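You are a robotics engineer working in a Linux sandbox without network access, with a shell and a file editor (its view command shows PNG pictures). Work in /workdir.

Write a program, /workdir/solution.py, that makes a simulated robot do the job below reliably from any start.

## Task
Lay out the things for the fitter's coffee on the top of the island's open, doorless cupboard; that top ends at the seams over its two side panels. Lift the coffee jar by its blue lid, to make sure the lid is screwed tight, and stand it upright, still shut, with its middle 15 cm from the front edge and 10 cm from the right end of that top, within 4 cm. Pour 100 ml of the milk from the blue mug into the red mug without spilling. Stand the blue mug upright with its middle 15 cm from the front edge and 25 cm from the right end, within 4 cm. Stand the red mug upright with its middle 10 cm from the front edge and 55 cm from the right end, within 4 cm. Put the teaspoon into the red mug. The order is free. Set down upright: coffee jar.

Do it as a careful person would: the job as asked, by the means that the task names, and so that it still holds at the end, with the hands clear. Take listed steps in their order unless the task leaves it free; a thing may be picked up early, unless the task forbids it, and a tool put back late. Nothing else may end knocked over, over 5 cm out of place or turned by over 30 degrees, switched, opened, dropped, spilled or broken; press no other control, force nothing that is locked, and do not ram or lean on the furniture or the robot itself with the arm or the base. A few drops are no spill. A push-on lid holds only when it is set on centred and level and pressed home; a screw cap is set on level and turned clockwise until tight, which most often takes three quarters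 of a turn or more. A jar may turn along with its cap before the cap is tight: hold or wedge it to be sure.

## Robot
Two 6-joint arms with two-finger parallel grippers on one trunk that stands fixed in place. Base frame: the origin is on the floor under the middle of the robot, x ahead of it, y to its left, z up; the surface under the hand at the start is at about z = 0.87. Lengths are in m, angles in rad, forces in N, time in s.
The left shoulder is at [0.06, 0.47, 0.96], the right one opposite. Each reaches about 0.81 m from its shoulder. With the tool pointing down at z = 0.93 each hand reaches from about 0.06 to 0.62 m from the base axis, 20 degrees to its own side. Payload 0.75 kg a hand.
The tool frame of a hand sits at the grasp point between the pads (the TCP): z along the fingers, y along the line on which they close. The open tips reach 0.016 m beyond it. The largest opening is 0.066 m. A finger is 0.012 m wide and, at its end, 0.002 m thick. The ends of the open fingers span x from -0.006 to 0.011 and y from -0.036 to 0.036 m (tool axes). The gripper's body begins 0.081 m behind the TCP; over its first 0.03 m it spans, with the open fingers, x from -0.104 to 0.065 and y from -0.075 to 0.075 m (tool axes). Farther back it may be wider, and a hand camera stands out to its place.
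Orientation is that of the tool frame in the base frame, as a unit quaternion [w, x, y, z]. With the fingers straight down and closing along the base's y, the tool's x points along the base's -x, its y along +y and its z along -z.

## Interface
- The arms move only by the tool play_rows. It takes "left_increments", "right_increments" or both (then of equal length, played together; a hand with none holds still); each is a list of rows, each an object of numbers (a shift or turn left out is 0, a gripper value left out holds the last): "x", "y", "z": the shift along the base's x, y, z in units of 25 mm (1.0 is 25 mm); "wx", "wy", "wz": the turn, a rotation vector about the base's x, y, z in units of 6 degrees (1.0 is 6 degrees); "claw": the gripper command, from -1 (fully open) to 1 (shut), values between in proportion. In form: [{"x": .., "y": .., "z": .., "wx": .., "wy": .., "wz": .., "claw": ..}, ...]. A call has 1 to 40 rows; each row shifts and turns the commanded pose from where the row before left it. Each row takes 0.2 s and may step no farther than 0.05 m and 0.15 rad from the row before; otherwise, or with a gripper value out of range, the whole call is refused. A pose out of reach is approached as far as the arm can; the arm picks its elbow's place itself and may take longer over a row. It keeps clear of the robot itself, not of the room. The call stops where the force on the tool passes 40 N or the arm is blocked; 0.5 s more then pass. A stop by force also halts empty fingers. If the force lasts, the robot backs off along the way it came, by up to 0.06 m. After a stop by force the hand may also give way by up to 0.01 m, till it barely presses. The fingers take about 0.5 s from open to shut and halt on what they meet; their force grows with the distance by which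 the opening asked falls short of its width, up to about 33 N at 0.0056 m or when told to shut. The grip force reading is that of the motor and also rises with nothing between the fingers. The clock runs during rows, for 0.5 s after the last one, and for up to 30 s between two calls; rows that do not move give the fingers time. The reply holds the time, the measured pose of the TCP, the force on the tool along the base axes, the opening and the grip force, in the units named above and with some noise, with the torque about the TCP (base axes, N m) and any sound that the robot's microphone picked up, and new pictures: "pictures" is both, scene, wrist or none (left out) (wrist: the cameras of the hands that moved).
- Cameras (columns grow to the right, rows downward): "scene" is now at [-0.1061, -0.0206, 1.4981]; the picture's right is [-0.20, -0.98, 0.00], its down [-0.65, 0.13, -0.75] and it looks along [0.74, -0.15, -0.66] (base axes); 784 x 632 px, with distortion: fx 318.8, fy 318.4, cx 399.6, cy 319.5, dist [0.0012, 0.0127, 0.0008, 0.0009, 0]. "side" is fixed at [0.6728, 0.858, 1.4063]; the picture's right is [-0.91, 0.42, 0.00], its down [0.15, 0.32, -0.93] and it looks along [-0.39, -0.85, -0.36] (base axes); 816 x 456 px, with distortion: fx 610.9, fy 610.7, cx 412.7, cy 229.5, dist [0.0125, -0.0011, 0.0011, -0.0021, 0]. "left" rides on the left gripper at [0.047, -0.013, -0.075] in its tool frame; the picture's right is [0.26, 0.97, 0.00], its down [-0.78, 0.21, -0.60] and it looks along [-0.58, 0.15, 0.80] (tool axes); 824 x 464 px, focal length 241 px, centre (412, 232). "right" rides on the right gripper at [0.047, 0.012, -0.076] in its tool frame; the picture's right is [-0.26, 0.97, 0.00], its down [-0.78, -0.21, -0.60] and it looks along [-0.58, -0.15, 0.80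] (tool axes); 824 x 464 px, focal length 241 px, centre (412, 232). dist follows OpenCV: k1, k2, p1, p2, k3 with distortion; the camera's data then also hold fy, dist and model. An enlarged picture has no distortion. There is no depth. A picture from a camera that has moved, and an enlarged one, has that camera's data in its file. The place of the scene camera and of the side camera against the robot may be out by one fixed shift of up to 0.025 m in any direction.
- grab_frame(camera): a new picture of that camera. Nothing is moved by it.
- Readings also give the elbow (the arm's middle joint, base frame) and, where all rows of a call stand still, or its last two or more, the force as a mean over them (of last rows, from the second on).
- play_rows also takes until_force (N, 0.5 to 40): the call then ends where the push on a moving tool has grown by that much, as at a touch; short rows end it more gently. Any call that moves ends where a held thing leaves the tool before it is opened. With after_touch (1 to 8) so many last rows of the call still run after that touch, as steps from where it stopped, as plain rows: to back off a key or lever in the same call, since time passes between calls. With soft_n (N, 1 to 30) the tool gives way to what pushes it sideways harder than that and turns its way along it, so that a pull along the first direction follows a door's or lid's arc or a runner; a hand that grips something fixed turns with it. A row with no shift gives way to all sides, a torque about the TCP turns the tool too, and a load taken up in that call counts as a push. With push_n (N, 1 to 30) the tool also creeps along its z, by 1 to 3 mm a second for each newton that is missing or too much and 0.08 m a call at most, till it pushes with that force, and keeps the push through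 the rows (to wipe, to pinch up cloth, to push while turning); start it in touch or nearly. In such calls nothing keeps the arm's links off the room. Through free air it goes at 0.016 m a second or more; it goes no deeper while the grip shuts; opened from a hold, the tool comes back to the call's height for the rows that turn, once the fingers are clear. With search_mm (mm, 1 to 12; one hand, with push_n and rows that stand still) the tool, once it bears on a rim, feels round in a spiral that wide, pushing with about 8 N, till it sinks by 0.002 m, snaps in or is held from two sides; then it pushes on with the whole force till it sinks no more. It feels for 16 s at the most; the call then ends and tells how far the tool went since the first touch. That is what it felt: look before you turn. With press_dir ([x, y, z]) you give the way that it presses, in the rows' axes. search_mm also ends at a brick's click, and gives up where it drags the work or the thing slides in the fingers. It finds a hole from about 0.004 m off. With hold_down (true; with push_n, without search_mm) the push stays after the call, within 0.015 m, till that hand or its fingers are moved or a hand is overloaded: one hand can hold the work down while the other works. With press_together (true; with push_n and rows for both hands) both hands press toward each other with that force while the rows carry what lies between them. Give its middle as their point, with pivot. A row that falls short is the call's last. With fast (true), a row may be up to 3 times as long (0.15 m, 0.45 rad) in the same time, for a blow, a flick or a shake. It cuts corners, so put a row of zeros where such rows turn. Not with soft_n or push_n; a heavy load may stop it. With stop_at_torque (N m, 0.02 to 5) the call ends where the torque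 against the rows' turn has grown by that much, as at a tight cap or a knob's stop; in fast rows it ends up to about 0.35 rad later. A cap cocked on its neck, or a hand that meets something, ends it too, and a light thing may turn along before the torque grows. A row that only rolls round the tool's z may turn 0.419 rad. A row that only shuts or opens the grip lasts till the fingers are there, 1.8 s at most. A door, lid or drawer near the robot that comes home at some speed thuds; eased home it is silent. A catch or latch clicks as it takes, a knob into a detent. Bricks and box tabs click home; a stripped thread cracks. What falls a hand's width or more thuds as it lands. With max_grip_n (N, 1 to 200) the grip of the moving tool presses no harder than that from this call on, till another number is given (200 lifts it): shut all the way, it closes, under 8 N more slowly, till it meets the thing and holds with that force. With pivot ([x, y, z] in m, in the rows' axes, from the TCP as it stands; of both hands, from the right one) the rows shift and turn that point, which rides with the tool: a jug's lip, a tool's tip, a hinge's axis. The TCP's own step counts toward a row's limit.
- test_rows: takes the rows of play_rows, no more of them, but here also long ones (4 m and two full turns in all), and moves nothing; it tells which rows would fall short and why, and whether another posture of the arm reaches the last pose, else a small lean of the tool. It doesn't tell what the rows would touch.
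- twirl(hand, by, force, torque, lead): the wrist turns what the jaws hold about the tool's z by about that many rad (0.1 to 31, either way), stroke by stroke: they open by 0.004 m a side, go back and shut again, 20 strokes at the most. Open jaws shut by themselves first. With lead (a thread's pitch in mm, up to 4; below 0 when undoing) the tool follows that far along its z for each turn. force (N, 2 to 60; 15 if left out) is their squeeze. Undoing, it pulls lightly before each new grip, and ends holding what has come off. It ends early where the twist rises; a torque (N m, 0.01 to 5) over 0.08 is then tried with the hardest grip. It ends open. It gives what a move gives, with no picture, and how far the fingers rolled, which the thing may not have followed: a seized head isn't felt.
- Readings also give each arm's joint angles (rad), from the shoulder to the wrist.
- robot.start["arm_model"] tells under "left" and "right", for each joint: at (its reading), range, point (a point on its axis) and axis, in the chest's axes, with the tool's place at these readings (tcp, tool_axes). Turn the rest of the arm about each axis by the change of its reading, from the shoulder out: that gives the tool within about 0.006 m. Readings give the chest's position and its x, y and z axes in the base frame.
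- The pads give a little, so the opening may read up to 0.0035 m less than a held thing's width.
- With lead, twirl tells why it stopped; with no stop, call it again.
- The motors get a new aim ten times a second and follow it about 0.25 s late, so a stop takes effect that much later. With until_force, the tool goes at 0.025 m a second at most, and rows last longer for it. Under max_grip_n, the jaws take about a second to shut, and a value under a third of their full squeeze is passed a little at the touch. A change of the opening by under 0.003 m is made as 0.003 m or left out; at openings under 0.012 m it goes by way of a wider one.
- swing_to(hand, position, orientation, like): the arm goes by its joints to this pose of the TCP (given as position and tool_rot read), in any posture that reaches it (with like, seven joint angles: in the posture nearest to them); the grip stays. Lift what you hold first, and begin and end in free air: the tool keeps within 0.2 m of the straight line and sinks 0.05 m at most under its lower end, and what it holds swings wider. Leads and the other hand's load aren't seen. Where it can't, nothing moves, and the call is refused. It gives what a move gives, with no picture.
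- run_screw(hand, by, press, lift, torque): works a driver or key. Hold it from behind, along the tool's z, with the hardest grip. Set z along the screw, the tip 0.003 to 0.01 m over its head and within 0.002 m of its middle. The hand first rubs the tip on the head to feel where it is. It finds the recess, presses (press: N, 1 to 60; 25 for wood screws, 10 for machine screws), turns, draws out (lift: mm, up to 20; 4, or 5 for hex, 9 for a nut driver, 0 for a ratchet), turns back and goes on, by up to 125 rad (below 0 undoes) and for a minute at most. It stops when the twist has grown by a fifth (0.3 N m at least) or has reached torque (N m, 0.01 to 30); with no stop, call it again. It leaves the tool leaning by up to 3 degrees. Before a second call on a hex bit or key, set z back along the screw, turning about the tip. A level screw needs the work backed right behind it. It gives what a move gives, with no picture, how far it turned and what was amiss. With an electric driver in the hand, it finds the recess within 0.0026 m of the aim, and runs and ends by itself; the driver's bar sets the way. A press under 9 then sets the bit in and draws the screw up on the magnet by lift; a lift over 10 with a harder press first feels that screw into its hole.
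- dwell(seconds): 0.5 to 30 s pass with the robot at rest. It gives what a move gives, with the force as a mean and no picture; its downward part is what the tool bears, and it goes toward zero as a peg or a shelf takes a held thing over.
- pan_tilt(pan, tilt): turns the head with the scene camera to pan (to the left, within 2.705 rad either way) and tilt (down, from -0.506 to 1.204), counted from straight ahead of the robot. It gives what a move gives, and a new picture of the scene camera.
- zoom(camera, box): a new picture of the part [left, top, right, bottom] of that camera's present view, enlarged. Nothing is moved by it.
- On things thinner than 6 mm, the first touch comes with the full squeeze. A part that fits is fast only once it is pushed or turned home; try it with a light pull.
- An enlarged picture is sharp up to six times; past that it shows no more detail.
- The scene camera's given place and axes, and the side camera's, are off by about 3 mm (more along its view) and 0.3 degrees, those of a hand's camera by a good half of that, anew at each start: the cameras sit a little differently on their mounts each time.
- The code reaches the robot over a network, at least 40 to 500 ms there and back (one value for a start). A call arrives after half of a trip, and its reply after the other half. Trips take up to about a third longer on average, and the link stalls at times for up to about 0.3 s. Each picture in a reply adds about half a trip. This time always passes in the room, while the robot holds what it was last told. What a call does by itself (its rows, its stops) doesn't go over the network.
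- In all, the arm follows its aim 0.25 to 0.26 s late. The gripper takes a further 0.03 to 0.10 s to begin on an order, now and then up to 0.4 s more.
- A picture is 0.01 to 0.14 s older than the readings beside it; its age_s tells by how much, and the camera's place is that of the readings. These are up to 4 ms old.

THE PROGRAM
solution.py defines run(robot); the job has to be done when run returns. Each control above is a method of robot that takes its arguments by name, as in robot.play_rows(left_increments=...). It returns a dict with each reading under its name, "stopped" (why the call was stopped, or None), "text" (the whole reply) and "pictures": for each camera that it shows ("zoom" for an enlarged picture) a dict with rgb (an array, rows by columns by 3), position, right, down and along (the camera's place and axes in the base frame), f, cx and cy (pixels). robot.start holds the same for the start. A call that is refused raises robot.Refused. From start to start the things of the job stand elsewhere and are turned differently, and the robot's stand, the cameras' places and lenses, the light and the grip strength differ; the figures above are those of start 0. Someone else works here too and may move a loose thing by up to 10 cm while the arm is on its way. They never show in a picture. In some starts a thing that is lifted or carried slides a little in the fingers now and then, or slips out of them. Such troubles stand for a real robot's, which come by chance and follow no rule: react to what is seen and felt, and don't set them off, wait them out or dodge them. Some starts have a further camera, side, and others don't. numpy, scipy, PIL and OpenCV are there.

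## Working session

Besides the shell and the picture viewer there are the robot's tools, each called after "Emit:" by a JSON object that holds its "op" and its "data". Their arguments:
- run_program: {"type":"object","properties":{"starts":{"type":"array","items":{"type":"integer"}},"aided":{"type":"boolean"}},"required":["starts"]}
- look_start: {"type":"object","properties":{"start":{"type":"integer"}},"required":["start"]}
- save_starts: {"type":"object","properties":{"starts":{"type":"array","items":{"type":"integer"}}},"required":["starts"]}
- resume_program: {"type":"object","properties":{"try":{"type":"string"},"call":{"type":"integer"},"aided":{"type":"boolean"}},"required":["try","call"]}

Start 0 reads:
clock: 0.0
left_position: [0.3003, 0.47, 1.1684]
left_tool_rot: [-0.003, 0.001, 1.0, -0.001]
left_force: [1.0, 0.1, 1.7]
left_moment: [0.04, -0.02, -0.03]
left_grip_width: 0.066
left_finger_force: 0.1
left_joint angles: [-0.002, -0.325, 0.0, 1.538, 0.002, 1.936, -0.003]
left_elbow: [0.0209, 0.47, 1.2629]
right_position: [0.2895, -0.2041, 1.1721]
right_tool_rot: [-0.002, -0.001, 1.0, -0.004]
right_force: [-0.3, 0.6, -0.1]
right_moment: [-0.01, -0.05, -0.04]
right_grip_width: 0.066
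right_finger_force: 0.2
right_joint angles: [0.859, 0.056, 0.0, 1.119, -0.002, 1.976, 0.857]
right_elbow: [0.11, -0.4121, 1.2561]
chest position: [-0.0001, 0.0001, 0.96]
chest axes: [[1.0, -0.0002, 0.0], [0.0002, 1.0, 0.0], [0.0, 0.0, 1.0]]
head pan, tilt: [-0.202, 0.719]
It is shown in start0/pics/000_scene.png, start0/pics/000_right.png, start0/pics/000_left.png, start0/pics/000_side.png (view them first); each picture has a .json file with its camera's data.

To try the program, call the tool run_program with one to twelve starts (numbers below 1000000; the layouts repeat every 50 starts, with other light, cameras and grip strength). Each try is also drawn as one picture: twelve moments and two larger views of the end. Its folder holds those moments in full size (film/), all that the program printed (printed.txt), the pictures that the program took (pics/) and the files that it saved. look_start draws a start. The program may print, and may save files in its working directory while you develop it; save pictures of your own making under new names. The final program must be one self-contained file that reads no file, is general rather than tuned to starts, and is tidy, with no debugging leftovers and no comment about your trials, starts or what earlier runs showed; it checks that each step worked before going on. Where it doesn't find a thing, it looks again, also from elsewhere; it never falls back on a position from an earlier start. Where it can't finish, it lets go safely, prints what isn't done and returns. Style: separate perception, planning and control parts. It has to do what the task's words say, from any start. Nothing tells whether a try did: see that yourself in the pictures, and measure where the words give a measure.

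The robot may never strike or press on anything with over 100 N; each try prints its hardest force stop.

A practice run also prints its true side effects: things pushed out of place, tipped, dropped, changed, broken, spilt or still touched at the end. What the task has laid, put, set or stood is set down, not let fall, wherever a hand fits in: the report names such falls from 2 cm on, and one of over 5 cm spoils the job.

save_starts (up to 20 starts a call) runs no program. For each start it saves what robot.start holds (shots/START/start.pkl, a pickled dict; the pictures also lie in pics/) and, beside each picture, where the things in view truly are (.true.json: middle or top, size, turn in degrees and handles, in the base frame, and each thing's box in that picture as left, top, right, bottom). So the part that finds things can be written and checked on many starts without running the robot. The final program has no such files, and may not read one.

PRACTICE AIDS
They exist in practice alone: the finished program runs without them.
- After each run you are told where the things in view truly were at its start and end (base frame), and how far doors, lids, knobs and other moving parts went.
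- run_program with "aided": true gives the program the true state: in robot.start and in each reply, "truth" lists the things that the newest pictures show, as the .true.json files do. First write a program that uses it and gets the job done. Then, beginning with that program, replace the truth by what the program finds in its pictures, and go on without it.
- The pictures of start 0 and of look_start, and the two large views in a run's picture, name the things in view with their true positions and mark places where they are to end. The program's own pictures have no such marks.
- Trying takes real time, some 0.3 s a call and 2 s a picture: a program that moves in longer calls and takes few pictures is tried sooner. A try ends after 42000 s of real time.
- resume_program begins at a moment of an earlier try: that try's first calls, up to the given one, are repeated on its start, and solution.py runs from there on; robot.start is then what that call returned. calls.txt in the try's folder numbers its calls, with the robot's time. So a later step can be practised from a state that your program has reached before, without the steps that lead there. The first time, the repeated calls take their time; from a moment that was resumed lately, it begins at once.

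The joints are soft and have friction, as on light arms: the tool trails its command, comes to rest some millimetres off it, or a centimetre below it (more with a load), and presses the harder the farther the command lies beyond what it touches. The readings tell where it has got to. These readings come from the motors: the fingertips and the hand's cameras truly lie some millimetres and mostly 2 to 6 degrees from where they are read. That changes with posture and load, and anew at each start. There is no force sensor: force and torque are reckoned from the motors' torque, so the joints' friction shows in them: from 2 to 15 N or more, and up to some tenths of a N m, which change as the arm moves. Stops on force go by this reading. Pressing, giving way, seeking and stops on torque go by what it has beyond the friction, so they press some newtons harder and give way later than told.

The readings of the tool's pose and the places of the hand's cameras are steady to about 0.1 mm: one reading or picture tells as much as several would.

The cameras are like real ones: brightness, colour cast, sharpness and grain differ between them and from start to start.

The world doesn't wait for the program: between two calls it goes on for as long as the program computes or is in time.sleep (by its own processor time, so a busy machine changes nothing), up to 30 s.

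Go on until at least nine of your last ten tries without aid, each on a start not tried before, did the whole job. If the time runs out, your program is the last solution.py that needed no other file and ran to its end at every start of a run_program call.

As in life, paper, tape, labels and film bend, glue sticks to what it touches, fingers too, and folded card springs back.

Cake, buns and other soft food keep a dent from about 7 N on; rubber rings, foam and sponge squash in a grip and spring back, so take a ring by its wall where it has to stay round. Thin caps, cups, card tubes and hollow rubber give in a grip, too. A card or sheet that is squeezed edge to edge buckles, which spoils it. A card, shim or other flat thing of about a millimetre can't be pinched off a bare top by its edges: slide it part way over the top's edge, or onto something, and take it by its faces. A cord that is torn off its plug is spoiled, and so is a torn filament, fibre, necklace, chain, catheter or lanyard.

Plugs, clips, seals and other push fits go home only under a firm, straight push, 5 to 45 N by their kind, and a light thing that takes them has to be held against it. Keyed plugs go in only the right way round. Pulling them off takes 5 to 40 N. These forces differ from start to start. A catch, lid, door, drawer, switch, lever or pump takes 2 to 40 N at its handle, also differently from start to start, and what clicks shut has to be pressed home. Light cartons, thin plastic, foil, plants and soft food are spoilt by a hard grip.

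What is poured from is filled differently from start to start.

```bash
cd /workdir; ls -laR . | head -50; cat start0/pics/*.json; nproc; free -g; python3 -c "import cv2, scipy, numpy; print(cv2.__version__, scipy.__version__, numpy.__version__)"
```

```text
.:
total 16
drwxr-xr-x  4 agent agent 4096 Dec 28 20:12 .
drwxr-xr-x 22 root  root  4096 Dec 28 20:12 ..
drwxr-xr-x  2 agent agent 4096 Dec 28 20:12 pics
drwxr-xr-x  3 agent agent 4096 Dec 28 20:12 start0

./pics:
total 8
drwxr-xr-x 2 agent agent 4096 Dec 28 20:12 .
drwxr-xr-x 4 agent agent 4096 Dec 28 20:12 ..

./start0:
total 12
drwxr-xr-x 3 agent agent 4096 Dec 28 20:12 .
drwxr-xr-x 4 agent agent 4096 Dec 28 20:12 ..
drwxr-xr-x 2 agent agent 4096 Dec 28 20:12 pics

./start0/pics:
total 2224
drwxr-xr-x 2 agent agent   4096 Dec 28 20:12 .
drwxr-xr-x 3 agent agent   4096 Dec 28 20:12 ..
-rw-r--r-- 1 agent agent    198 Jan  1  1970 000_left.json
-rw-r--r-- 1 agent agent 516665 Jan  1  1970 000_left.png
-rw-r--r-- 1 agent agent    200 Jan  1  1970 000_right.json
-rw-r--r-- 1 agent agent 532017 Jan  1  1970 000_right.png
-rw-r--r-- 1 agent agent    278 Jan  1  1970 000_scene.json
-rw-r--r-- 1 agent agent 657346 Jan  1  1970 000_scene.png
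-rw-r--r-- 1 agent agent    275 Jan  1  1970 000_side.json
-rw-r--r-- 1 agent agent 539217 Jan  1  1970 000_side.png
{"position": [0.2538, 0.4584, 1.2447], "right": [-0.2544, 0.9671, 0.0014], "down": [0.7807, 0.2045, 0.5904], "along": [0.5707, 0.1513, -0.8071], "f": 240.7, "cx": 412.0, "cy": 232.0, "age_s": 0.085}{"position": [0.2446, -0.1907, 1.248], "right": [0.2543, 0.9671, -0.0081], "down": [0.7786, -0.1997, 0.5948], "along": [0.5737, -0.1575, -0.8038], "f": 240.7, "cx": 412.0, "cy": 232.0, "age_s": 0.101}{"position": [-0.1061, -0.0206, 1.4981], "right": [-0.2005, -0.9797, 0.0], "down": [-0.6453, 0.1321, -0.7524], "along": [0.7371, -0.1509, -0.6587], "f": 318.8, "cx": 399.6, "cy": 319.5, "fy": 318.4, "dist": [0.0012, 0.0127, 0.0008, 0.0009, 0], "model": "radial", "age_s": 0.085}{"position": [0.6728, 0.858, 1.4063], "right": [-0.9083, 0.4184, 0.0], "down": [0.1486, 0.3226, -0.9348], "along": [-0.3911, -0.849, -0.3552], "f": 610.9, "cx": 412.7, "cy": 229.5, "fy": 610.7, "dist": [0.0125, -0.0011, 0.0011, -0.0021, 0], "model": "radial", "age_s": 0.102}2
               total        used        free      shared  buff/cache   available
Mem:               3           0           3           0           0           3
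Swap:              0           0           0
4.12.0 1.16.1 2.3.5
```

View /workdir/start0/pics/000_scene.png

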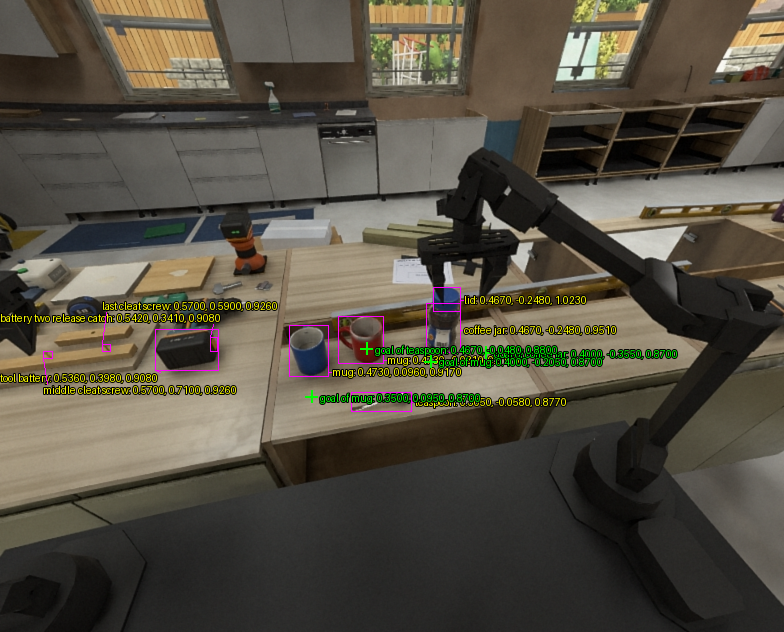

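View /workdir/start0/pics/000_right.png

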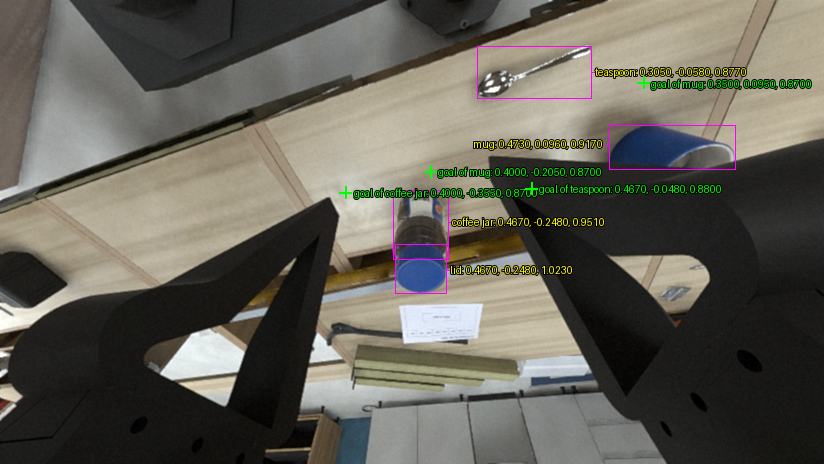

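View /workdir/start0/pics/000_left.png

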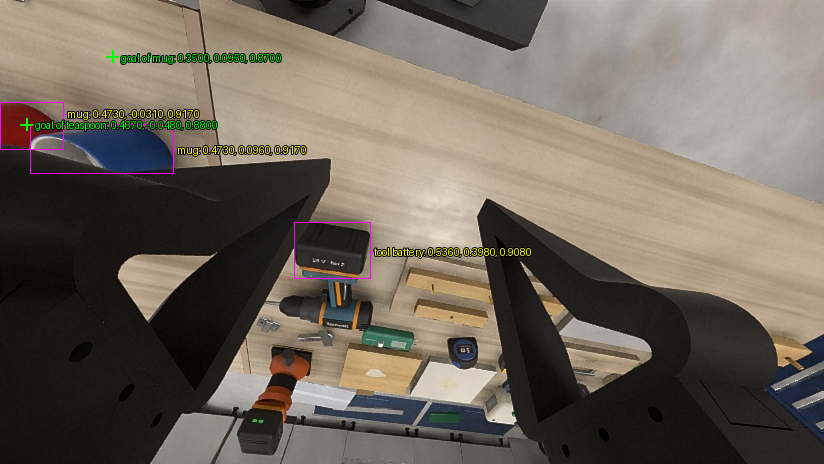

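View /workdir/start0/pics/000_side.png

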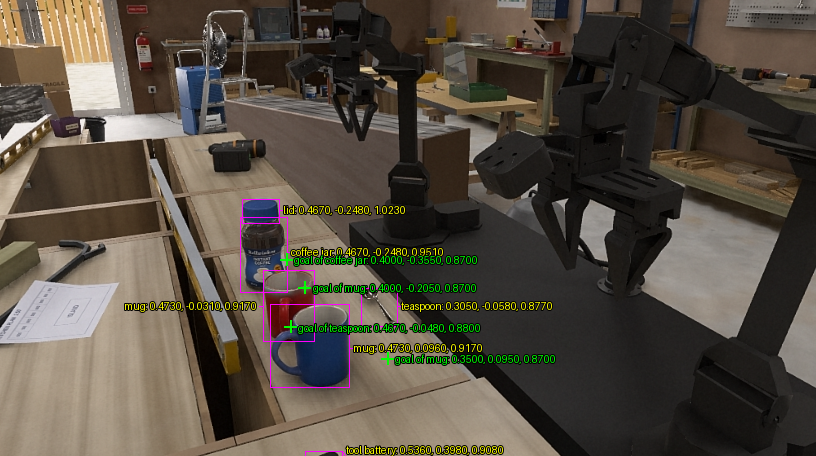

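Emit:
{"op": "save_starts", "data": {"starts": [0,1,2,3,4,5,6,7,8,9,10,11,12,13,14,15,16,17,18,19]}}

```text
shots/0: start.pkl, pics/000_scene.true.json, pics/000_right.true.json, pics/000_left.true.json, pics/000_side.true.json
shots/1: start.pkl, pics/000_scene.true.json, pics/000_right.true.json, pics/000_left.true.json, pics/000_side.true.json
shots/2: start.pkl, pics/000_scene.true.json, pics/000_right.true.json, pics/000_left.true.json, pics/000_side.true.json
shots/3: start.pkl, pics/000_scene.true.json, pics/000_right.true.json, pics/000_left.true.json, pics/000_side.true.json
shots/4: start.pkl, pics/000_scene.true.json, pics/000_right.true.json, pics/000_left.true.json, pics/000_side.true.json
shots/5: start.pkl, pics/000_scene.true.json, pics/000_right.true.json, pics/000_left.true.json, pics/000_side.true.json
shots/6: start.pkl, pics/000_scene.true.json, pics/000_right.true.json, pics/000_left.true.json, pics/000_side.true.json
shots/7: start.pkl, pics/000_scene.true.json, pics/000_right.true.json, pics/000_left.true.json, pics/000_side.true.json
shots/8: start.pkl, pics/000_scene.true.json, pics/000_right.true.json, pics/000_left.true.json, pics/000_side.true.json
shots/9: start.pkl, pics/000_scene.true.json, pics/000_right.true.json, pics/000_left.true.json, pics/000_side.true.json
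shots/10: start.pkl, pics/000_scene.true.json, pics/000_right.true.json, pics/000_left.true.json, pics/000_side.true.json
shots/11: start.pkl, pics/000_scene.true.json, pics/000_right.true.json, pics/000_left.true.json, pics/000_side.true.json
shots/12: start.pkl, pics/000_scene.true.json, pics/000_right.true.json, pics/000_left.true.json, pics/000_side.true.json
shots/13: start.pkl, pics/000_scene.true.json, pics/000_right.true.json, pics/000_left.true.json, pics/000_side.true.json
shots/14: start.pkl, pics/000_scene.true.json, pics/000_right.true.json, pics/000_left.true.json, pics/000_side.true.json
shots/15: start.pkl, pics/000_scene.true.json, pics/000_right.true.json, pics/000_left.true.json, pics/000_side.true.json
shots/16: start.pkl, pics/000_scene.true.json, pics/000_right.true.json, pics/000_left.true.json, pics/000_side.true.json
shots/17: start.pkl, pics/000_scene.true.json, pics/000_right.true.json, pics/000_left.true.json, pics/000_side.true.json
shots/18: start.pkl, pics/000_scene.true.json, pics/000_right.true.json, pics/000_left.true.json, pics/000_side.true.json
shots/19: start.pkl, pics/000_scene.true.json, pics/000_right.true.json, pics/000_left.true.json, pics/000_side.true.json
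```

```bash
cd /workdir; ls shots/0 shots/0/pics; cat shots/0/pics/000_scene.true.json; echo; python3 -c "
import pickle, numpy as np, pprint
s=pickle.load(open('shots/0/start.pkl','rb'))
for k,v in s.items():
    if k=='pictures':
        for c,p in v.items(): print(c, {a:(b.shape if a=='rgb' else b) for a,b in p.items()})
    else: print(k, ':', v)
"
```

```text
shots/0:
pics
start.pkl

shots/0/pics:
000_left.json
000_left.png
000_left.true.json
000_right.json
000_right.png
000_right.true.json
000_scene.json
000_scene.png
000_scene.true.json
000_side.json
000_side.png
000_side.true.json
{"time_s": 0.0, "things": [{"name": "coffee jar", "centre": [0.467, -0.248, 0.951], "size": [0.08, 0.08, 0.163], "yaw": 162.0, "tilt": 0, "foot_top_z": [0.87, 1.033], "box": [426, 303, 460, 352]}, {"name": "island open cupboard top", "top": [0.4, -0.125, 0.87], "size": [0.63, 0.26], "yaw": -90.0}, {"name": "mug", "centre": [0.473, 0.096, 0.917], "size": [0.116, 0.078, 0.095], "yaw": 5.0, "tilt": 0, "foot_top_z": [0.87, 0.965], "handles": [[0.526, 0.101, 0.925]], "box": [289, 325, 328, 376]}, {"name": "mug", "centre": [0.473, -0.031, 0.917], "size": [0.116, 0.078, 0.095], "yaw": 69.0, "tilt": 0, "foot_top_z": [0.87, 0.965], "handles": [[0.493, 0.019, 0.925]], "box": [338, 316, 383, 363]}, {"name": "teaspoon", "centre": [0.305, -0.058, 0.877], "size": [0.14, 0.029, 0.014], "yaw": -88.0, "tilt": 0, "foot_top_z": [0.87, 0.884], "handles": [[0.304, -0.039, 0.876]], "box": [351, 392, 411, 411]}, {"name": "lid", "centre": [0.467, -0.248, 1.023], "size": [0.066, 0.065, 0.026], "yaw": 162.0, "tilt": 0, "foot_top_z": [1.01, 1.036], "box": [433, 287, 460, 311]}, {"name": "tool battery", "centre": [0.536, 0.398, 0.908], "size": [0.112, 0.074, 0.058], "yaw": -86.0, "tilt": 88, "foot_top_z": [0.87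, 0.946], "box": [155, 329, 218, 370]}, {"name": "battery two release catch", "centre": [0.542, 0.341, 0.908], "handles": [[0.538, 0.338, 0.908]], "moves": "turns", "axis": [-0.04, 0.0, -1.0], "pivot": [0.553, 0.343, 0.907], "now": -0.0, "shut_open": [0.0, 12.0], "box": [210, 337, 217, 351]}, {"name": "last cleat screw", "centre": [0.57, 0.59, 0.926], "moves": "slides", "axis": [0.0, 0.0, -1.0], "now": 0.0, "shut_open": [0.0, 0.018], "box": [102, 344, 110, 351]}, {"name": "middle cleat screw", "centre": [0.57, 0.71, 0.926], "moves": "slides", "axis": [0.0, 0.0, -1.0], "now": 0.0, "shut_open": [0.0, 0.018], "box": [43, 351, 52, 358]}]}
stopped : None
text : clock: 0.0
left_position: [0.3003, 0.47, 1.1684]
left_tool_rot: [-0.003, 0.001, 1.0, -0.001]
left_force: [1.0, 0.1, 1.7]
left_moment: [0.04, -0.02, -0.03]
left_grip_width: 0.066
left_finger_force: 0.1
left_joint angles: [-0.002, -0.325, 0.0, 1.538, 0.002, 1.936, -0.003]
left_elbow: [0.0209, 0.47, 1.2629]
right_position: [0.2895, -0.2041, 1.1721]
right_tool_rot: [-0.002, -0.001, 1.0, -0.004]
right_force: [-0.3, 0.6, -0.1]
right_moment: [-0.01, -0.05, -0.04]
right_grip_width: 0.066
right_finger_force: 0.2
right_joint angles: [0.859, 0.056, 0.0, 1.119, -0.002, 1.976, 0.857]
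right_elbow: [0.11, -0.4121, 1.2561]
chest position: [-0.0001, 0.0001, 0.96]
chest axes: [[1.0, -0.0002, 0.0], [0.0002, 1.0, 0.0], [0.0, 0.0, 1.0]]
head pan, tilt: [-0.202, 0.719]
clock : 0.0
left_position : [0.3003, 0.47, 1.1684]
left_tool_rot : [-0.003, 0.001, 1.0, -0.001]
left_force : [1.0, 0.1, 1.7]
left_moment : [0.04, -0.02, -0.03]
left_grip_width : 0.066
left_finger_force : 0.1
left_joint angles : [-0.002, -0.325, 0.0, 1.538, 0.002, 1.936, -0.003]
left_elbow : [0.0209, 0.47, 1.2629]
right_position : [0.2895, -0.2041, 1.1721]
right_tool_rot : [-0.002, -0.001, 1.0, -0.004]
right_force : [-0.3, 0.6, -0.1]
right_moment : [-0.01, -0.05, -0.04]
right_grip_width : 0.066
right_finger_force : 0.2
right_joint angles : [0.859, 0.056, 0.0, 1.119, -0.002, 1.976, 0.857]
right_elbow : [0.11, -0.4121, 1.2561]
chest position : [-0.0001, 0.0001, 0.96]
chest axes : [[1.0, -0.0002, 0.0], [0.0002, 1.0, 0.0], [0.0, 0.0, 1.0]]
head pan, tilt : [-0.202, 0.719]
scene {'position': array([-0.1061, -0.0206,  1.4981]), 'right': array([-0.2005, -0.9797,  0.    ]), 'down': array([-0.6453,  0.1321, -0.7524]), 'along': array([ 0.7371, -0.1509, -0.6587]), 'f': 318.8, 'cx': 399.6, 'cy': 319.5, 'fy': 318.4, 'dist': array([0.0012, 0.0127, 0.0008, 0.0009, 0.    ]), 'model': 'radial', 'age_s': 0.085, 'rgb': (632, 784, 3)}
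right {'position': array([ 0.2446, -0.1907,  1.248 ]), 'right': array([ 0.2543,  0.9671, -0.0081]), 'down': array([ 0.7786, -0.1997,  0.5948]), 'along': array([ 0.5737, -0.1575, -0.8038]), 'f': 240.7, 'cx': 412.0, 'cy': 232.0, 'age_s': 0.101, 'rgb': (464, 824, 3)}
left {'position': array([0.2538, 0.4584, 1.2447]), 'right': array([-0.2544,  0.9671,  0.0014]), 'down': array([0.7807, 0.2045, 0.5904]), 'along': array([ 0.5707,  0.1513, -0.8071]), 'f': 240.7, 'cx': 412.0, 'cy': 232.0, 'age_s': 0.085, 'rgb': (464, 824, 3)}
side {'position': array([0.6728, 0.858 , 1.4063]), 'right': array([-0.9083,  0.4184,  0.    ]), 'down': array([ 0.1486,  0.3226, -0.9348]), 'along': array([-0.3911, -0.849 , -0.3552]), 'f': 610.9, 'cx': 412.7, 'cy': 229.5, 'fy': 610.7, 'dist': array([ 0.0125, -0.0011,  0.0011, -0.0021,  0.    ]), 'model': 'radial', 'age_s': 0.102, 'rgb': (456, 816, 3)}
arm_model : {'left': {'at': [-0.00157, -0.32463, 0.0, 1.53833, 0.0014, 1.93627, -0.00332], 'range': [[-3.05433, 3.05433], [-1.81514, 1.22173], [0.0, 0.0], [0.03491, 3.10669], [-3.05433, 3.05433], [-1.8326, 2.19911], [-3.05433, 3.05433]], 'point': [[0.06, 0.47, -0.0481], [0.06, 0.47, 0.0], [0.06, 0.47, 0.0], [0.0207, 0.4699, 0.3033], [0.2081, 0.4702, 0.3732], [0.3018, 0.4704, 0.4082], [0.3009, 0.4703, 0.3034]], 'axis': [[0.0, 0.0, -1.0], [-0.0017, 1.0, 0.0], [0.0, 0.0, 0.0], [-0.0017, 1.0, 0.0], [-0.9369, -0.0015, -0.3496], [-0.0012, 1.0, -0.0013], [0.0083, 0.0013, 1.0]], 'slides': [False, False, False, False, False, False, False], 'tcp': [0.3002, 0.4701, 0.2085], 'tool_axes': [[-1.0, 0.0014, 0.0075], [0.0014, 1.0, -0.0013], [-0.0075, -0.0013, -1.0]]}, 'right': {'at': [0.8594, 0.05637, 0.0, 1.11893, -0.00175, 1.97554, 0.85626], 'range': [[-3.05433, 3.05433], [-1.81514, 1.22173], [0.0, 0.0], [0.03491, 3.10669],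 [-3.05433, 3.05433], [-1.8326, 2.19911], [-3.05433, 3.05433]], 'point': [[0.06, -0.47, -0.048], [0.06, -0.47, 0.0], [0.06, -0.47, 0.0], [0.1098, -0.4122, 0.2962], [0.2303, -0.2724, 0.3732], [0.2906, -0.2025, 0.4118], [0.2901, -0.2033, 0.307]], 'axis': [[0.0, 0.0, 1.0], [-0.7575, 0.6529, 0.0], [0.0, 0.0, 0.0], [-0.7575, 0.6529, 0.0], [0.6025, 0.699, 0.3853], [-0.7571, 0.6534, -0.0015], [-0.0049, -0.008, -1.0]], 'slides': [False, False, False, False, False, False, False], 'tcp': [0.2897, -0.2041, 0.212], 'tool_axes': [[-1.0, -0.0017, 0.0041], [-0.0018, 1.0, -0.008], [-0.0041, -0.008, -1.0]]}}
```

View /workdir/shots/0/pics/000_scene.png

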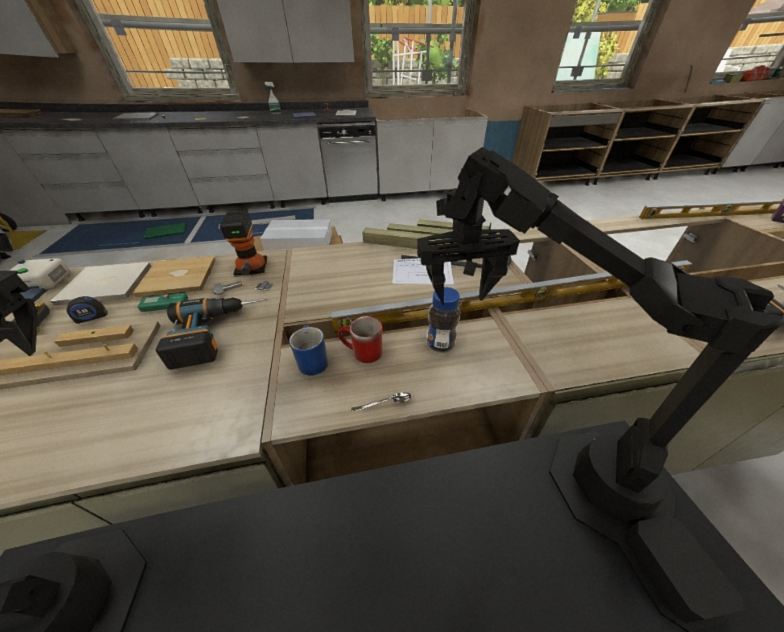

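```bash
cd /workdir; cat > tab.py <<'E'
import json,glob,sys,os,pickle
for s in sorted(int(x) for x in os.listdir('shots')):
    th={}
    seen=[]
    for c in ['scene','side','right','left']:
        f=f'shots/{s}/pics/000_{c}.true.json'
        if not os.path.exists(f): continue
        for t in json.load(open(f))['things']:
            key=(t['name'],tuple(t.get('centre',t.get('top',[]))))
            th[key]=t
    st=pickle.load(open(f'shots/{s}/start.pkl','rb'))
    print('==',s,list(st['pictures']),st['right_position'],st['left_position'],st['head pan, tilt'],st['chest position'])
    for (n,c),t in th.items():
        if n in('coffee jar','mug','teaspoon','lid','island open cupboard top'):
            print('   ',n,c,t['size'],t['yaw'],t.get('handles'))
    print('    others:',[(n,c) for (n,c),t in th.items() if n not in('coffee jar','mug','teaspoon','lid','island open cupboard top') and c[0]<0.8 and abs(c[1])<0.7 and 'moves' not in t])
E
python3 tab.py
python3 - <<'E'
import cv2,numpy as np
ims=[cv2.imread(f'/workdir/shots/{s}/pics/000_scene.png') for s in range(20)]
print([i.shape for i in ims])
for k in range(2):
    rows=[]
    for r in range(4):
        rows.append(np.hstack([cv2.resize(ims[min(19,k*12+r*3+c)][200:500,180:640],None,fx=1.3,fy=1.3) for c in range(3)]))
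    cv2.imwrite(f'/workdir/m{k}.png',np.vstack(rows))
E
```

```text
== 0 ['scene', 'right', 'left', 'side'] [0.2895, -0.2041, 1.1721] [0.3003, 0.47, 1.1684] [-0.202, 0.719] [-0.0001, 0.0001, 0.96]
    coffee jar (0.467, -0.248, 0.951) [0.08, 0.08, 0.163] 162.0 None
    island open cupboard top (0.4, -0.125, 0.87) [0.63, 0.26] -90.0 None
    mug (0.473, 0.096, 0.917) [0.116, 0.078, 0.095] 5.0 [[0.526, 0.101, 0.925]]
    mug (0.473, -0.031, 0.917) [0.116, 0.078, 0.095] 69.0 [[0.493, 0.019, 0.925]]
    teaspoon (0.305, -0.058, 0.877) [0.14, 0.029, 0.014] -88.0 [[0.304, -0.039, 0.876]]
    lid (0.467, -0.248, 1.023) [0.066, 0.065, 0.026] 162.0 None
    others: [('tool battery', (0.536, 0.398, 0.908))]
== 1 ['scene', 'right', 'left', 'side'] [0.3059, -0.1789, 1.1711] [0.2701, 0.1068, 1.1716] [-0.15, 0.757] [-0.0, 0.0, 0.9599]
    coffee jar (0.451, -0.236, 0.951) [0.08, 0.08, 0.163] 97.0 None
    island open cupboard top (0.35, -0.075, 0.87) [0.63, 0.26] -90.0 None
    mug (0.387, 0.186, 0.917) [0.116, 0.078, 0.095] 111.0 [[0.368, 0.236, 0.925]]
    mug (0.391, 0.026, 0.917) [0.116, 0.078, 0.095] -169.0 [[0.339, 0.015, 0.925]]
    teaspoon (0.273, -0.077, 0.877) [0.14, 0.029, 0.014] 177.0 [[0.292, -0.078, 0.876]]
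    lid (0.451, -0.236, 1.023) [0.066, 0.065, 0.026] 97.0 None
    others: []
== 2 ['scene', 'right', 'left', 'side'] [0.292, -0.1999, 1.1713] [0.2759, 0.0904, 1.1693] [-0.03, 0.688] [-0.0, 0.0001, 0.96]
    coffee jar (0.484, -0.261, 0.951) [0.08, 0.08, 0.163] -163.0 None
    island open cupboard top (0.4, -0.075, 0.87) [0.63, 0.26] -90.0 None
    mug (0.402, 0.14, 0.917) [0.116, 0.078, 0.095] 180.0 [[0.348, 0.14, 0.925]]
    mug (0.392, -0.024, 0.917) [0.116, 0.078, 0.095] -84.0 [[0.397, -0.077, 0.925]]
    teaspoon (0.339, -0.12, 0.877) [0.14, 0.029, 0.014] 175.0 [[0.358, -0.122, 0.876]]
    lid (0.484, -0.261, 1.023) [0.066, 0.065, 0.026] -163.0 None
    others: []
== 3 ['scene', 'right', 'left', 'side'] [0.2602, -0.1279, 1.1715] [0.2655, 0.1173, 1.171] [0.051, 0.691] [-0.0001, -0.0001, 0.9599]
    coffee jar (0.498, -0.189, 0.951) [0.08, 0.08, 0.163] 38.0 None
    island open cupboard top (0.45, -0.025, 0.87) [0.63, 0.26] -90.0 None
    mug (0.499, 0.224, 0.917) [0.116, 0.078, 0.095] 160.0 [[0.449, 0.242, 0.925]]
    mug (0.511, 0.072, 0.917) [0.116, 0.078, 0.095] -29.0 [[0.558, 0.046, 0.925]]
    teaspoon (0.399, -0.066, 0.877) [0.14, 0.029, 0.014] -23.0 [[0.381, -0.059, 0.876]]
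    lid (0.498, -0.189, 1.023) [0.066, 0.065, 0.026] 38.0 None
    others: []
== 4 ['scene', 'right', 'left', 'side'] [0.2591, -0.6521, 1.1639] [0.2742, 0.096, 1.1708] [0.051, 0.845] [-0.0, -0.0001, 0.96]
    coffee jar (0.498, -0.249, 0.951) [0.08, 0.08, 0.163] -80.0 None
    island open cupboard top (0.4, -0.025, 0.87) [0.63, 0.26] -90.0 None
    mug (0.445, 0.214, 0.917) [0.116, 0.078, 0.095] 9.0 [[0.498, 0.222, 0.925]]
    mug (0.378, 0.104, 0.917) [0.116, 0.078, 0.095] -179.0 [[0.325, 0.102, 0.925]]
    teaspoon (0.359, -0.1, 0.877) [0.14, 0.029, 0.014] 124.0 [[0.37, -0.116, 0.876]]
    lid (0.498, -0.249, 1.023) [0.066, 0.065, 0.026] -80.0 None
    others: []
== 5 ['scene', 'right', 'left', 'side'] [0.2952, -0.1955, 1.1716] [0.3006, 0.4705, 1.1671] [-0.258, 0.923] [-0.0002, 0.0, 0.96]
    coffee jar (0.476, -0.213, 0.951) [0.08, 0.08, 0.163] -24.0 None
    island open cupboard top (0.4, -0.075, 0.87) [0.63, 0.26] -90.0 None
    mug (0.363, 0.169, 0.917) [0.116, 0.078, 0.095] 112.0 [[0.343, 0.219, 0.925]]
    mug (0.353, -0.011, 0.917) [0.116, 0.078, 0.095] -17.0 [[0.404, -0.027, 0.925]]
    teaspoon (0.303, -0.168, 0.877) [0.14, 0.029, 0.014] -49.0 [[0.29, -0.153, 0.876]]
    lid (0.476, -0.213, 1.023) [0.066, 0.065, 0.026] -24.0 None
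    others: [('tool battery', (0.536, 0.448, 0.908))]
== 6 ['scene', 'right', 'left', 'side'] [0.2823, -0.2143, 1.172] [0.3003, 0.4694, 1.169] [-0.155, 0.84] [0.0002, -0.0001, 0.9602]
    coffee jar (0.396, -0.246, 0.951) [0.08, 0.08, 0.163] -166.0 None
    island open cupboard top (0.35, -0.125, 0.87) [0.63, 0.26] -90.0 None
    mug (0.36, 0.079, 0.917) [0.116, 0.078, 0.095] -1.0 [[0.413, 0.078, 0.925]]
    mug (0.352, -0.03, 0.917) [0.116, 0.078, 0.095] 180.0 [[0.298, -0.03, 0.925]]
    teaspoon (0.291, -0.138, 0.877) [0.14, 0.029, 0.014] 151.0 [[0.308, -0.147, 0.876]]
    lid (0.396, -0.246, 1.023) [0.066, 0.065, 0.026] -166.0 None
    others: [('tool battery', (0.486, 0.398, 0.908)), ('cordless drill', (0.602, 0.419, 0.903))]
== 7 ['scene', 'right', 'left', 'side'] [0.3059, -0.1795, 1.1719] [0.2762, 0.0903, 1.1704] [-0.03, 0.871] [0.0001, -0.0, 0.96]
    coffee jar (0.537, -0.135, 0.951) [0.08, 0.08, 0.163] 133.0 None
    island open cupboard top (0.45, -0.075, 0.87) [0.63, 0.26] -90.0 None
    mug (0.507, 0.162, 0.917) [0.116, 0.078, 0.095] 106.0 [[0.492, 0.214, 0.925]]
    mug (0.51, 0.012, 0.917) [0.116, 0.078, 0.095] 129.0 [[0.476, 0.053, 0.925]]
    teaspoon (0.377, -0.134, 0.877) [0.14, 0.029, 0.014] 92.0 [[0.378, -0.153, 0.876]]
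    lid (0.537, -0.135, 1.023) [0.066, 0.065, 0.026] 132.0 None
    others: []
== 8 ['scene', 'right', 'left', 'side'] [0.3003, -0.4697, 1.1581] [0.2728, 0.1012, 1.1709] [0.07, 0.801] [-0.0, -0.0001, 0.96]
    coffee jar (0.485, -0.068, 0.951) [0.08, 0.08, 0.163] -24.0 None
    island open cupboard top (0.4, -0.025, 0.87) [0.63, 0.26] -90.0 None
    mug (0.428, 0.191, 0.917) [0.116, 0.078, 0.095] 76.0 [[0.441, 0.243, 0.925]]
    mug (0.472, 0.049, 0.917) [0.116, 0.078, 0.095] 7.0 [[0.525, 0.056, 0.925]]
    teaspoon (0.322, -0.048, 0.877) [0.14, 0.029, 0.014] 124.0 [[0.333, -0.064, 0.876]]
    lid (0.485, -0.068, 1.023) [0.066, 0.065, 0.026] -24.0 None
    others: [('long spirit level', (0.599, -0.461, 0.898))]
== 9 ['scene', 'right', 'left', 'side'] [0.2775, -0.2202, 1.1725] [0.3003, 0.4704, 1.1687] [-0.281, 0.972] [-0.0, 0.0001, 0.96]
    coffee jar (0.382, -0.239, 0.951) [0.08, 0.08, 0.163] -119.0 None
    island open cupboard top (0.35, -0.125, 0.87) [0.63, 0.26] -90.0 None
    mug (0.409, 0.108, 0.917) [0.116, 0.078, 0.095] -166.0 [[0.357, 0.095, 0.925]]
    mug (0.37, -0.03, 0.917) [0.116, 0.078, 0.095] 45.0 [[0.408, 0.008, 0.925]]
    teaspoon (0.251, -0.139, 0.877) [0.14, 0.029, 0.014] -99.0 [[0.254, -0.12, 0.876]]
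    lid (0.382, -0.239, 1.023) [0.066, 0.065, 0.026] -119.0 None
    others: [('tool battery', (0.486, 0.398, 0.908)), ('cordless drill', (0.602, 0.419, 0.903))]
== 10 ['scene', 'right', 'left', 'side'] [0.2738, -0.2255, 1.1928] [0.301, 0.4699, 1.1899] [-0.23, 0.927] [0.0, 0.0001, 0.9599]
    coffee jar (0.465, -0.302, 0.951) [0.08, 0.08, 0.163] 164.0 None
    island open cupboard top (0.4, -0.125, 0.87) [0.63, 0.26] -90.0 None
    mug (0.412, 0.04, 0.917) [0.116, 0.078, 0.095] 0.0 [[0.466, 0.04, 0.925]]
    mug (0.405, -0.078, 0.917) [0.116, 0.078, 0.095] -156.0 [[0.355, -0.1, 0.925]]
    teaspoon (0.299, -0.278, 0.877) [0.14, 0.029, 0.014] 68.0 [[0.292, -0.296, 0.876]]
    lid (0.465, -0.302, 1.023) [0.066, 0.065, 0.026] 164.0 None
    others: [('tool battery', (0.536, 0.398, 0.908))]
== 11 ['scene', 'right', 'left', 'side'] [0.2553, -0.1372, 1.1711] [0.3004, 0.4704, 1.1678] [-0.257, 0.784] [0.0002, -0.0001, 0.9602]
    coffee jar (0.443, -0.169, 0.951) [0.08, 0.08, 0.163] 129.0 None
    island open cupboard top (0.4, -0.075, 0.87) [0.63, 0.26] -90.0 None
    mug (0.455, 0.172, 0.917) [0.116, 0.078, 0.095] 126.0 [[0.423, 0.215, 0.925]]
    mug (0.44, 0.006, 0.917) [0.116, 0.078, 0.095] 66.0 [[0.462, 0.055, 0.925]]
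    teaspoon (0.3, -0.092, 0.877) [0.14, 0.029, 0.014] -65.0 [[0.292, -0.074, 0.876]]
    lid (0.443, -0.169, 1.023) [0.066, 0.065, 0.026] 129.0 None
    others: [('tool battery', (0.536, 0.448, 0.908))]
== 12 ['scene', 'right', 'left', 'side'] [0.3014, -0.1866, 1.1712] [0.2683, 0.111, 1.1705] [-0.154, 0.796] [-0.0001, -0.0001, 0.9599]
    coffee jar (0.46, -0.204, 0.951) [0.08, 0.08, 0.163] -169.0 None
    island open cupboard top (0.4, -0.075, 0.87) [0.63, 0.26] -90.0 None
    mug (0.446, 0.196, 0.917) [0.116, 0.078, 0.095] 138.0 [[0.406, 0.232, 0.925]]
    mug (0.441, 0.05, 0.917) [0.116, 0.078, 0.095] 88.0 [[0.442, 0.103, 0.925]]
    teaspoon (0.362, -0.153, 0.877) [0.14, 0.029, 0.014] 112.0 [[0.369, -0.171, 0.876]]
    lid (0.46, -0.204, 1.023) [0.066, 0.065, 0.026] -169.0 None
    others: []
== 13 ['scene', 'right', 'left', 'side'] [0.2942, -0.1975, 1.1713] [0.3006, 0.4698, 1.1671] [-0.131, 1.009] [-0.0, -0.0001, 0.96]
    coffee jar (0.407, -0.164, 0.951) [0.08, 0.08, 0.163] -162.0 None
    island open cupboard top (0.35, -0.125, 0.87) [0.63, 0.26] -90.0 None
    mug (0.301, 0.155, 0.917) [0.116, 0.078, 0.095] 170.0 [[0.249, 0.164, 0.925]]
    mug (0.33, 0.024, 0.917) [0.116, 0.078, 0.095] 111.0 [[0.311, 0.074, 0.925]]
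    teaspoon (0.266, -0.232, 0.877) [0.14, 0.029, 0.014] 135.0 [[0.28, -0.246, 0.876]]
    lid (0.407, -0.164, 1.023) [0.066, 0.065, 0.026] -162.0 None
    others: [('tool battery', (0.486, 0.398, 0.908)), ('cordless drill', (0.602, 0.419, 0.903))]
== 14 ['scene', 'right', 'left', 'side'] [0.2721, -0.1025, 1.1707] [0.257, 0.135, 1.1716] [0.045, 0.684] [-0.0001, -0.0001, 0.9602]
    coffee jar (0.503, -0.152, 0.951) [0.08, 0.08, 0.163] 169.0 None
    island open cupboard top (0.4, -0.025, 0.87) [0.63, 0.26] -90.0 None
    mug (0.411, 0.238, 0.917) [0.116, 0.078, 0.095] 53.0 [[0.443, 0.281, 0.925]]
    mug (0.449, 0.085, 0.917) [0.116, 0.078, 0.095] 14.0 [[0.501, 0.098, 0.925]]
    teaspoon (0.338, -0.08, 0.877) [0.14, 0.029, 0.014] -72.0 [[0.332, -0.062, 0.876]]
    lid (0.503, -0.152, 1.023) [0.066, 0.065, 0.026] 169.0 None
    others: []
== 15 ['scene', 'right', 'left', 'side'] [0.2581, -0.133, 1.1718] [0.2642, 0.1217, 1.1717] [-0.12, 0.84] [0.0002, -0.0002, 0.96]
    coffee jar (0.438, -0.148, 0.951) [0.08, 0.08, 0.163] 30.0 None
    island open cupboard top (0.4, -0.025, 0.87) [0.63, 0.26] -90.0 None
    mug (0.449, 0.2, 0.917) [0.116, 0.078, 0.095] -48.0 [[0.485, 0.16, 0.925]]
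    mug (0.428, 0.037, 0.917) [0.116, 0.078, 0.095] 156.0 [[0.378, 0.059, 0.925]]
    teaspoon (0.304, -0.118, 0.877) [0.14, 0.029, 0.014] -83.0 [[0.302, -0.099, 0.876]]
    lid (0.438, -0.148, 1.023) [0.066, 0.065, 0.026] 30.0 None
    others: []
== 16 ['scene', 'right', 'left', 'side'] [0.2813, -0.2152, 1.1724] [0.3008, 0.47, 1.1689] [-0.093, 0.791] [-0.0001, -0.0, 0.9601]
    coffee jar (0.495, -0.243, 0.951) [0.08, 0.08, 0.163] -133.0 None
    island open cupboard top (0.4, -0.125, 0.87) [0.63, 0.26] -90.0 None
    mug (0.402, 0.09, 0.917) [0.116, 0.078, 0.095] 180.0 [[0.349, 0.09, 0.925]]
    mug (0.46, -0.083, 0.917) [0.116, 0.078, 0.095] 165.0 [[0.408, -0.069, 0.925]]
    teaspoon (0.308, -0.201, 0.877) [0.14, 0.029, 0.014] 122.0 [[0.318, -0.217, 0.876]]
    lid (0.495, -0.243, 1.023) [0.066, 0.065, 0.026] -133.0 None
    others: [('tool battery', (0.536, 0.398, 0.908))]
== 17 ['scene', 'right', 'left', 'side'] [0.2627, -0.1234, 1.1711] [0.2747, 0.0943, 1.1707] [-0.311, 0.908] [0.0002, -0.0, 0.9599]
    coffee jar (0.451, -0.094, 0.951) [0.08, 0.08, 0.163] 166.0 None
    island open cupboard top (0.45, -0.075, 0.87) [0.63, 0.26] -90.0 None
    mug (0.511, 0.137, 0.917) [0.116, 0.078, 0.095] -10.0 [[0.563, 0.127, 0.925]]
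    mug (0.504, 0.017, 0.917) [0.116, 0.078, 0.095] -1.0 [[0.557, 0.015, 0.925]]
    teaspoon (0.336, -0.107, 0.877) [0.14, 0.029, 0.014] 98.0 [[0.339, -0.126, 0.876]]
    lid (0.451, -0.094, 1.023) [0.066, 0.065, 0.026] 166.0 None
    others: []
== 18 ['scene', 'right', 'left', 'side'] [0.3005, -0.4704, 1.1578] [0.2622, 0.1236, 1.1717] [-0.162, 0.838] [0.0, 0.0, 0.9598]
    coffee jar (0.48, -0.054, 0.951) [0.08, 0.08, 0.163] -46.0 None
    island open cupboard top (0.45, -0.025, 0.87) [0.63, 0.26] -90.0 None
    mug (0.465, 0.244, 0.917) [0.116, 0.078, 0.095] -147.0 [[0.42, 0.215, 0.925]]
    mug (0.495, 0.093, 0.917) [0.116, 0.078, 0.095] -1.0 [[0.548, 0.092, 0.925]]
    teaspoon (0.331, 0.014, 0.877) [0.14, 0.029, 0.014] -81.0 [[0.328, 0.033, 0.876]]
    lid (0.48, -0.054, 1.023) [0.066, 0.065, 0.026] -46.0 None
    others: [('long spirit level', (0.649, -0.461, 0.898))]
== 19 ['scene', 'right', 'left', 'side'] [0.2944, -0.1973, 1.172] [0.3005, 0.4702, 1.1683] [-0.07, 0.923] [0.0, -0.0001, 0.96]
    coffee jar (0.5, -0.255, 0.951) [0.08, 0.08, 0.163] -109.0 None
    island open cupboard top (0.4, -0.125, 0.87) [0.63, 0.26] -90.0 None
    mug (0.374, 0.101, 0.917) [0.116, 0.078, 0.095] 0.0 [[0.428, 0.101, 0.925]]
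    mug (0.388, -0.014, 0.917) [0.116, 0.078, 0.095] -173.0 [[0.335, -0.02, 0.925]]
    teaspoon (0.314, -0.099, 0.877) [0.14, 0.029, 0.014] 180.0 [[0.333, -0.099, 0.876]]
    lid (0.5, -0.255, 1.023) [0.066, 0.065, 0.026] -109.0 None
    others: [('tool battery', (0.536, 0.398, 0.908))]
[(632, 784, 3), (632, 784, 3), (632, 784, 3), (632, 784, 3), (632, 784, 3), (632, 784, 3), (632, 784, 3), (632, 784, 3), (632, 784, 3), (632, 784, 3), (632, 784, 3), (632, 784, 3), (632, 784, 3), (632, 784, 3), (632, 784, 3), (632, 784, 3), (632, 784, 3), (632, 784, 3), (632, 784, 3), (632, 784, 3)]
```

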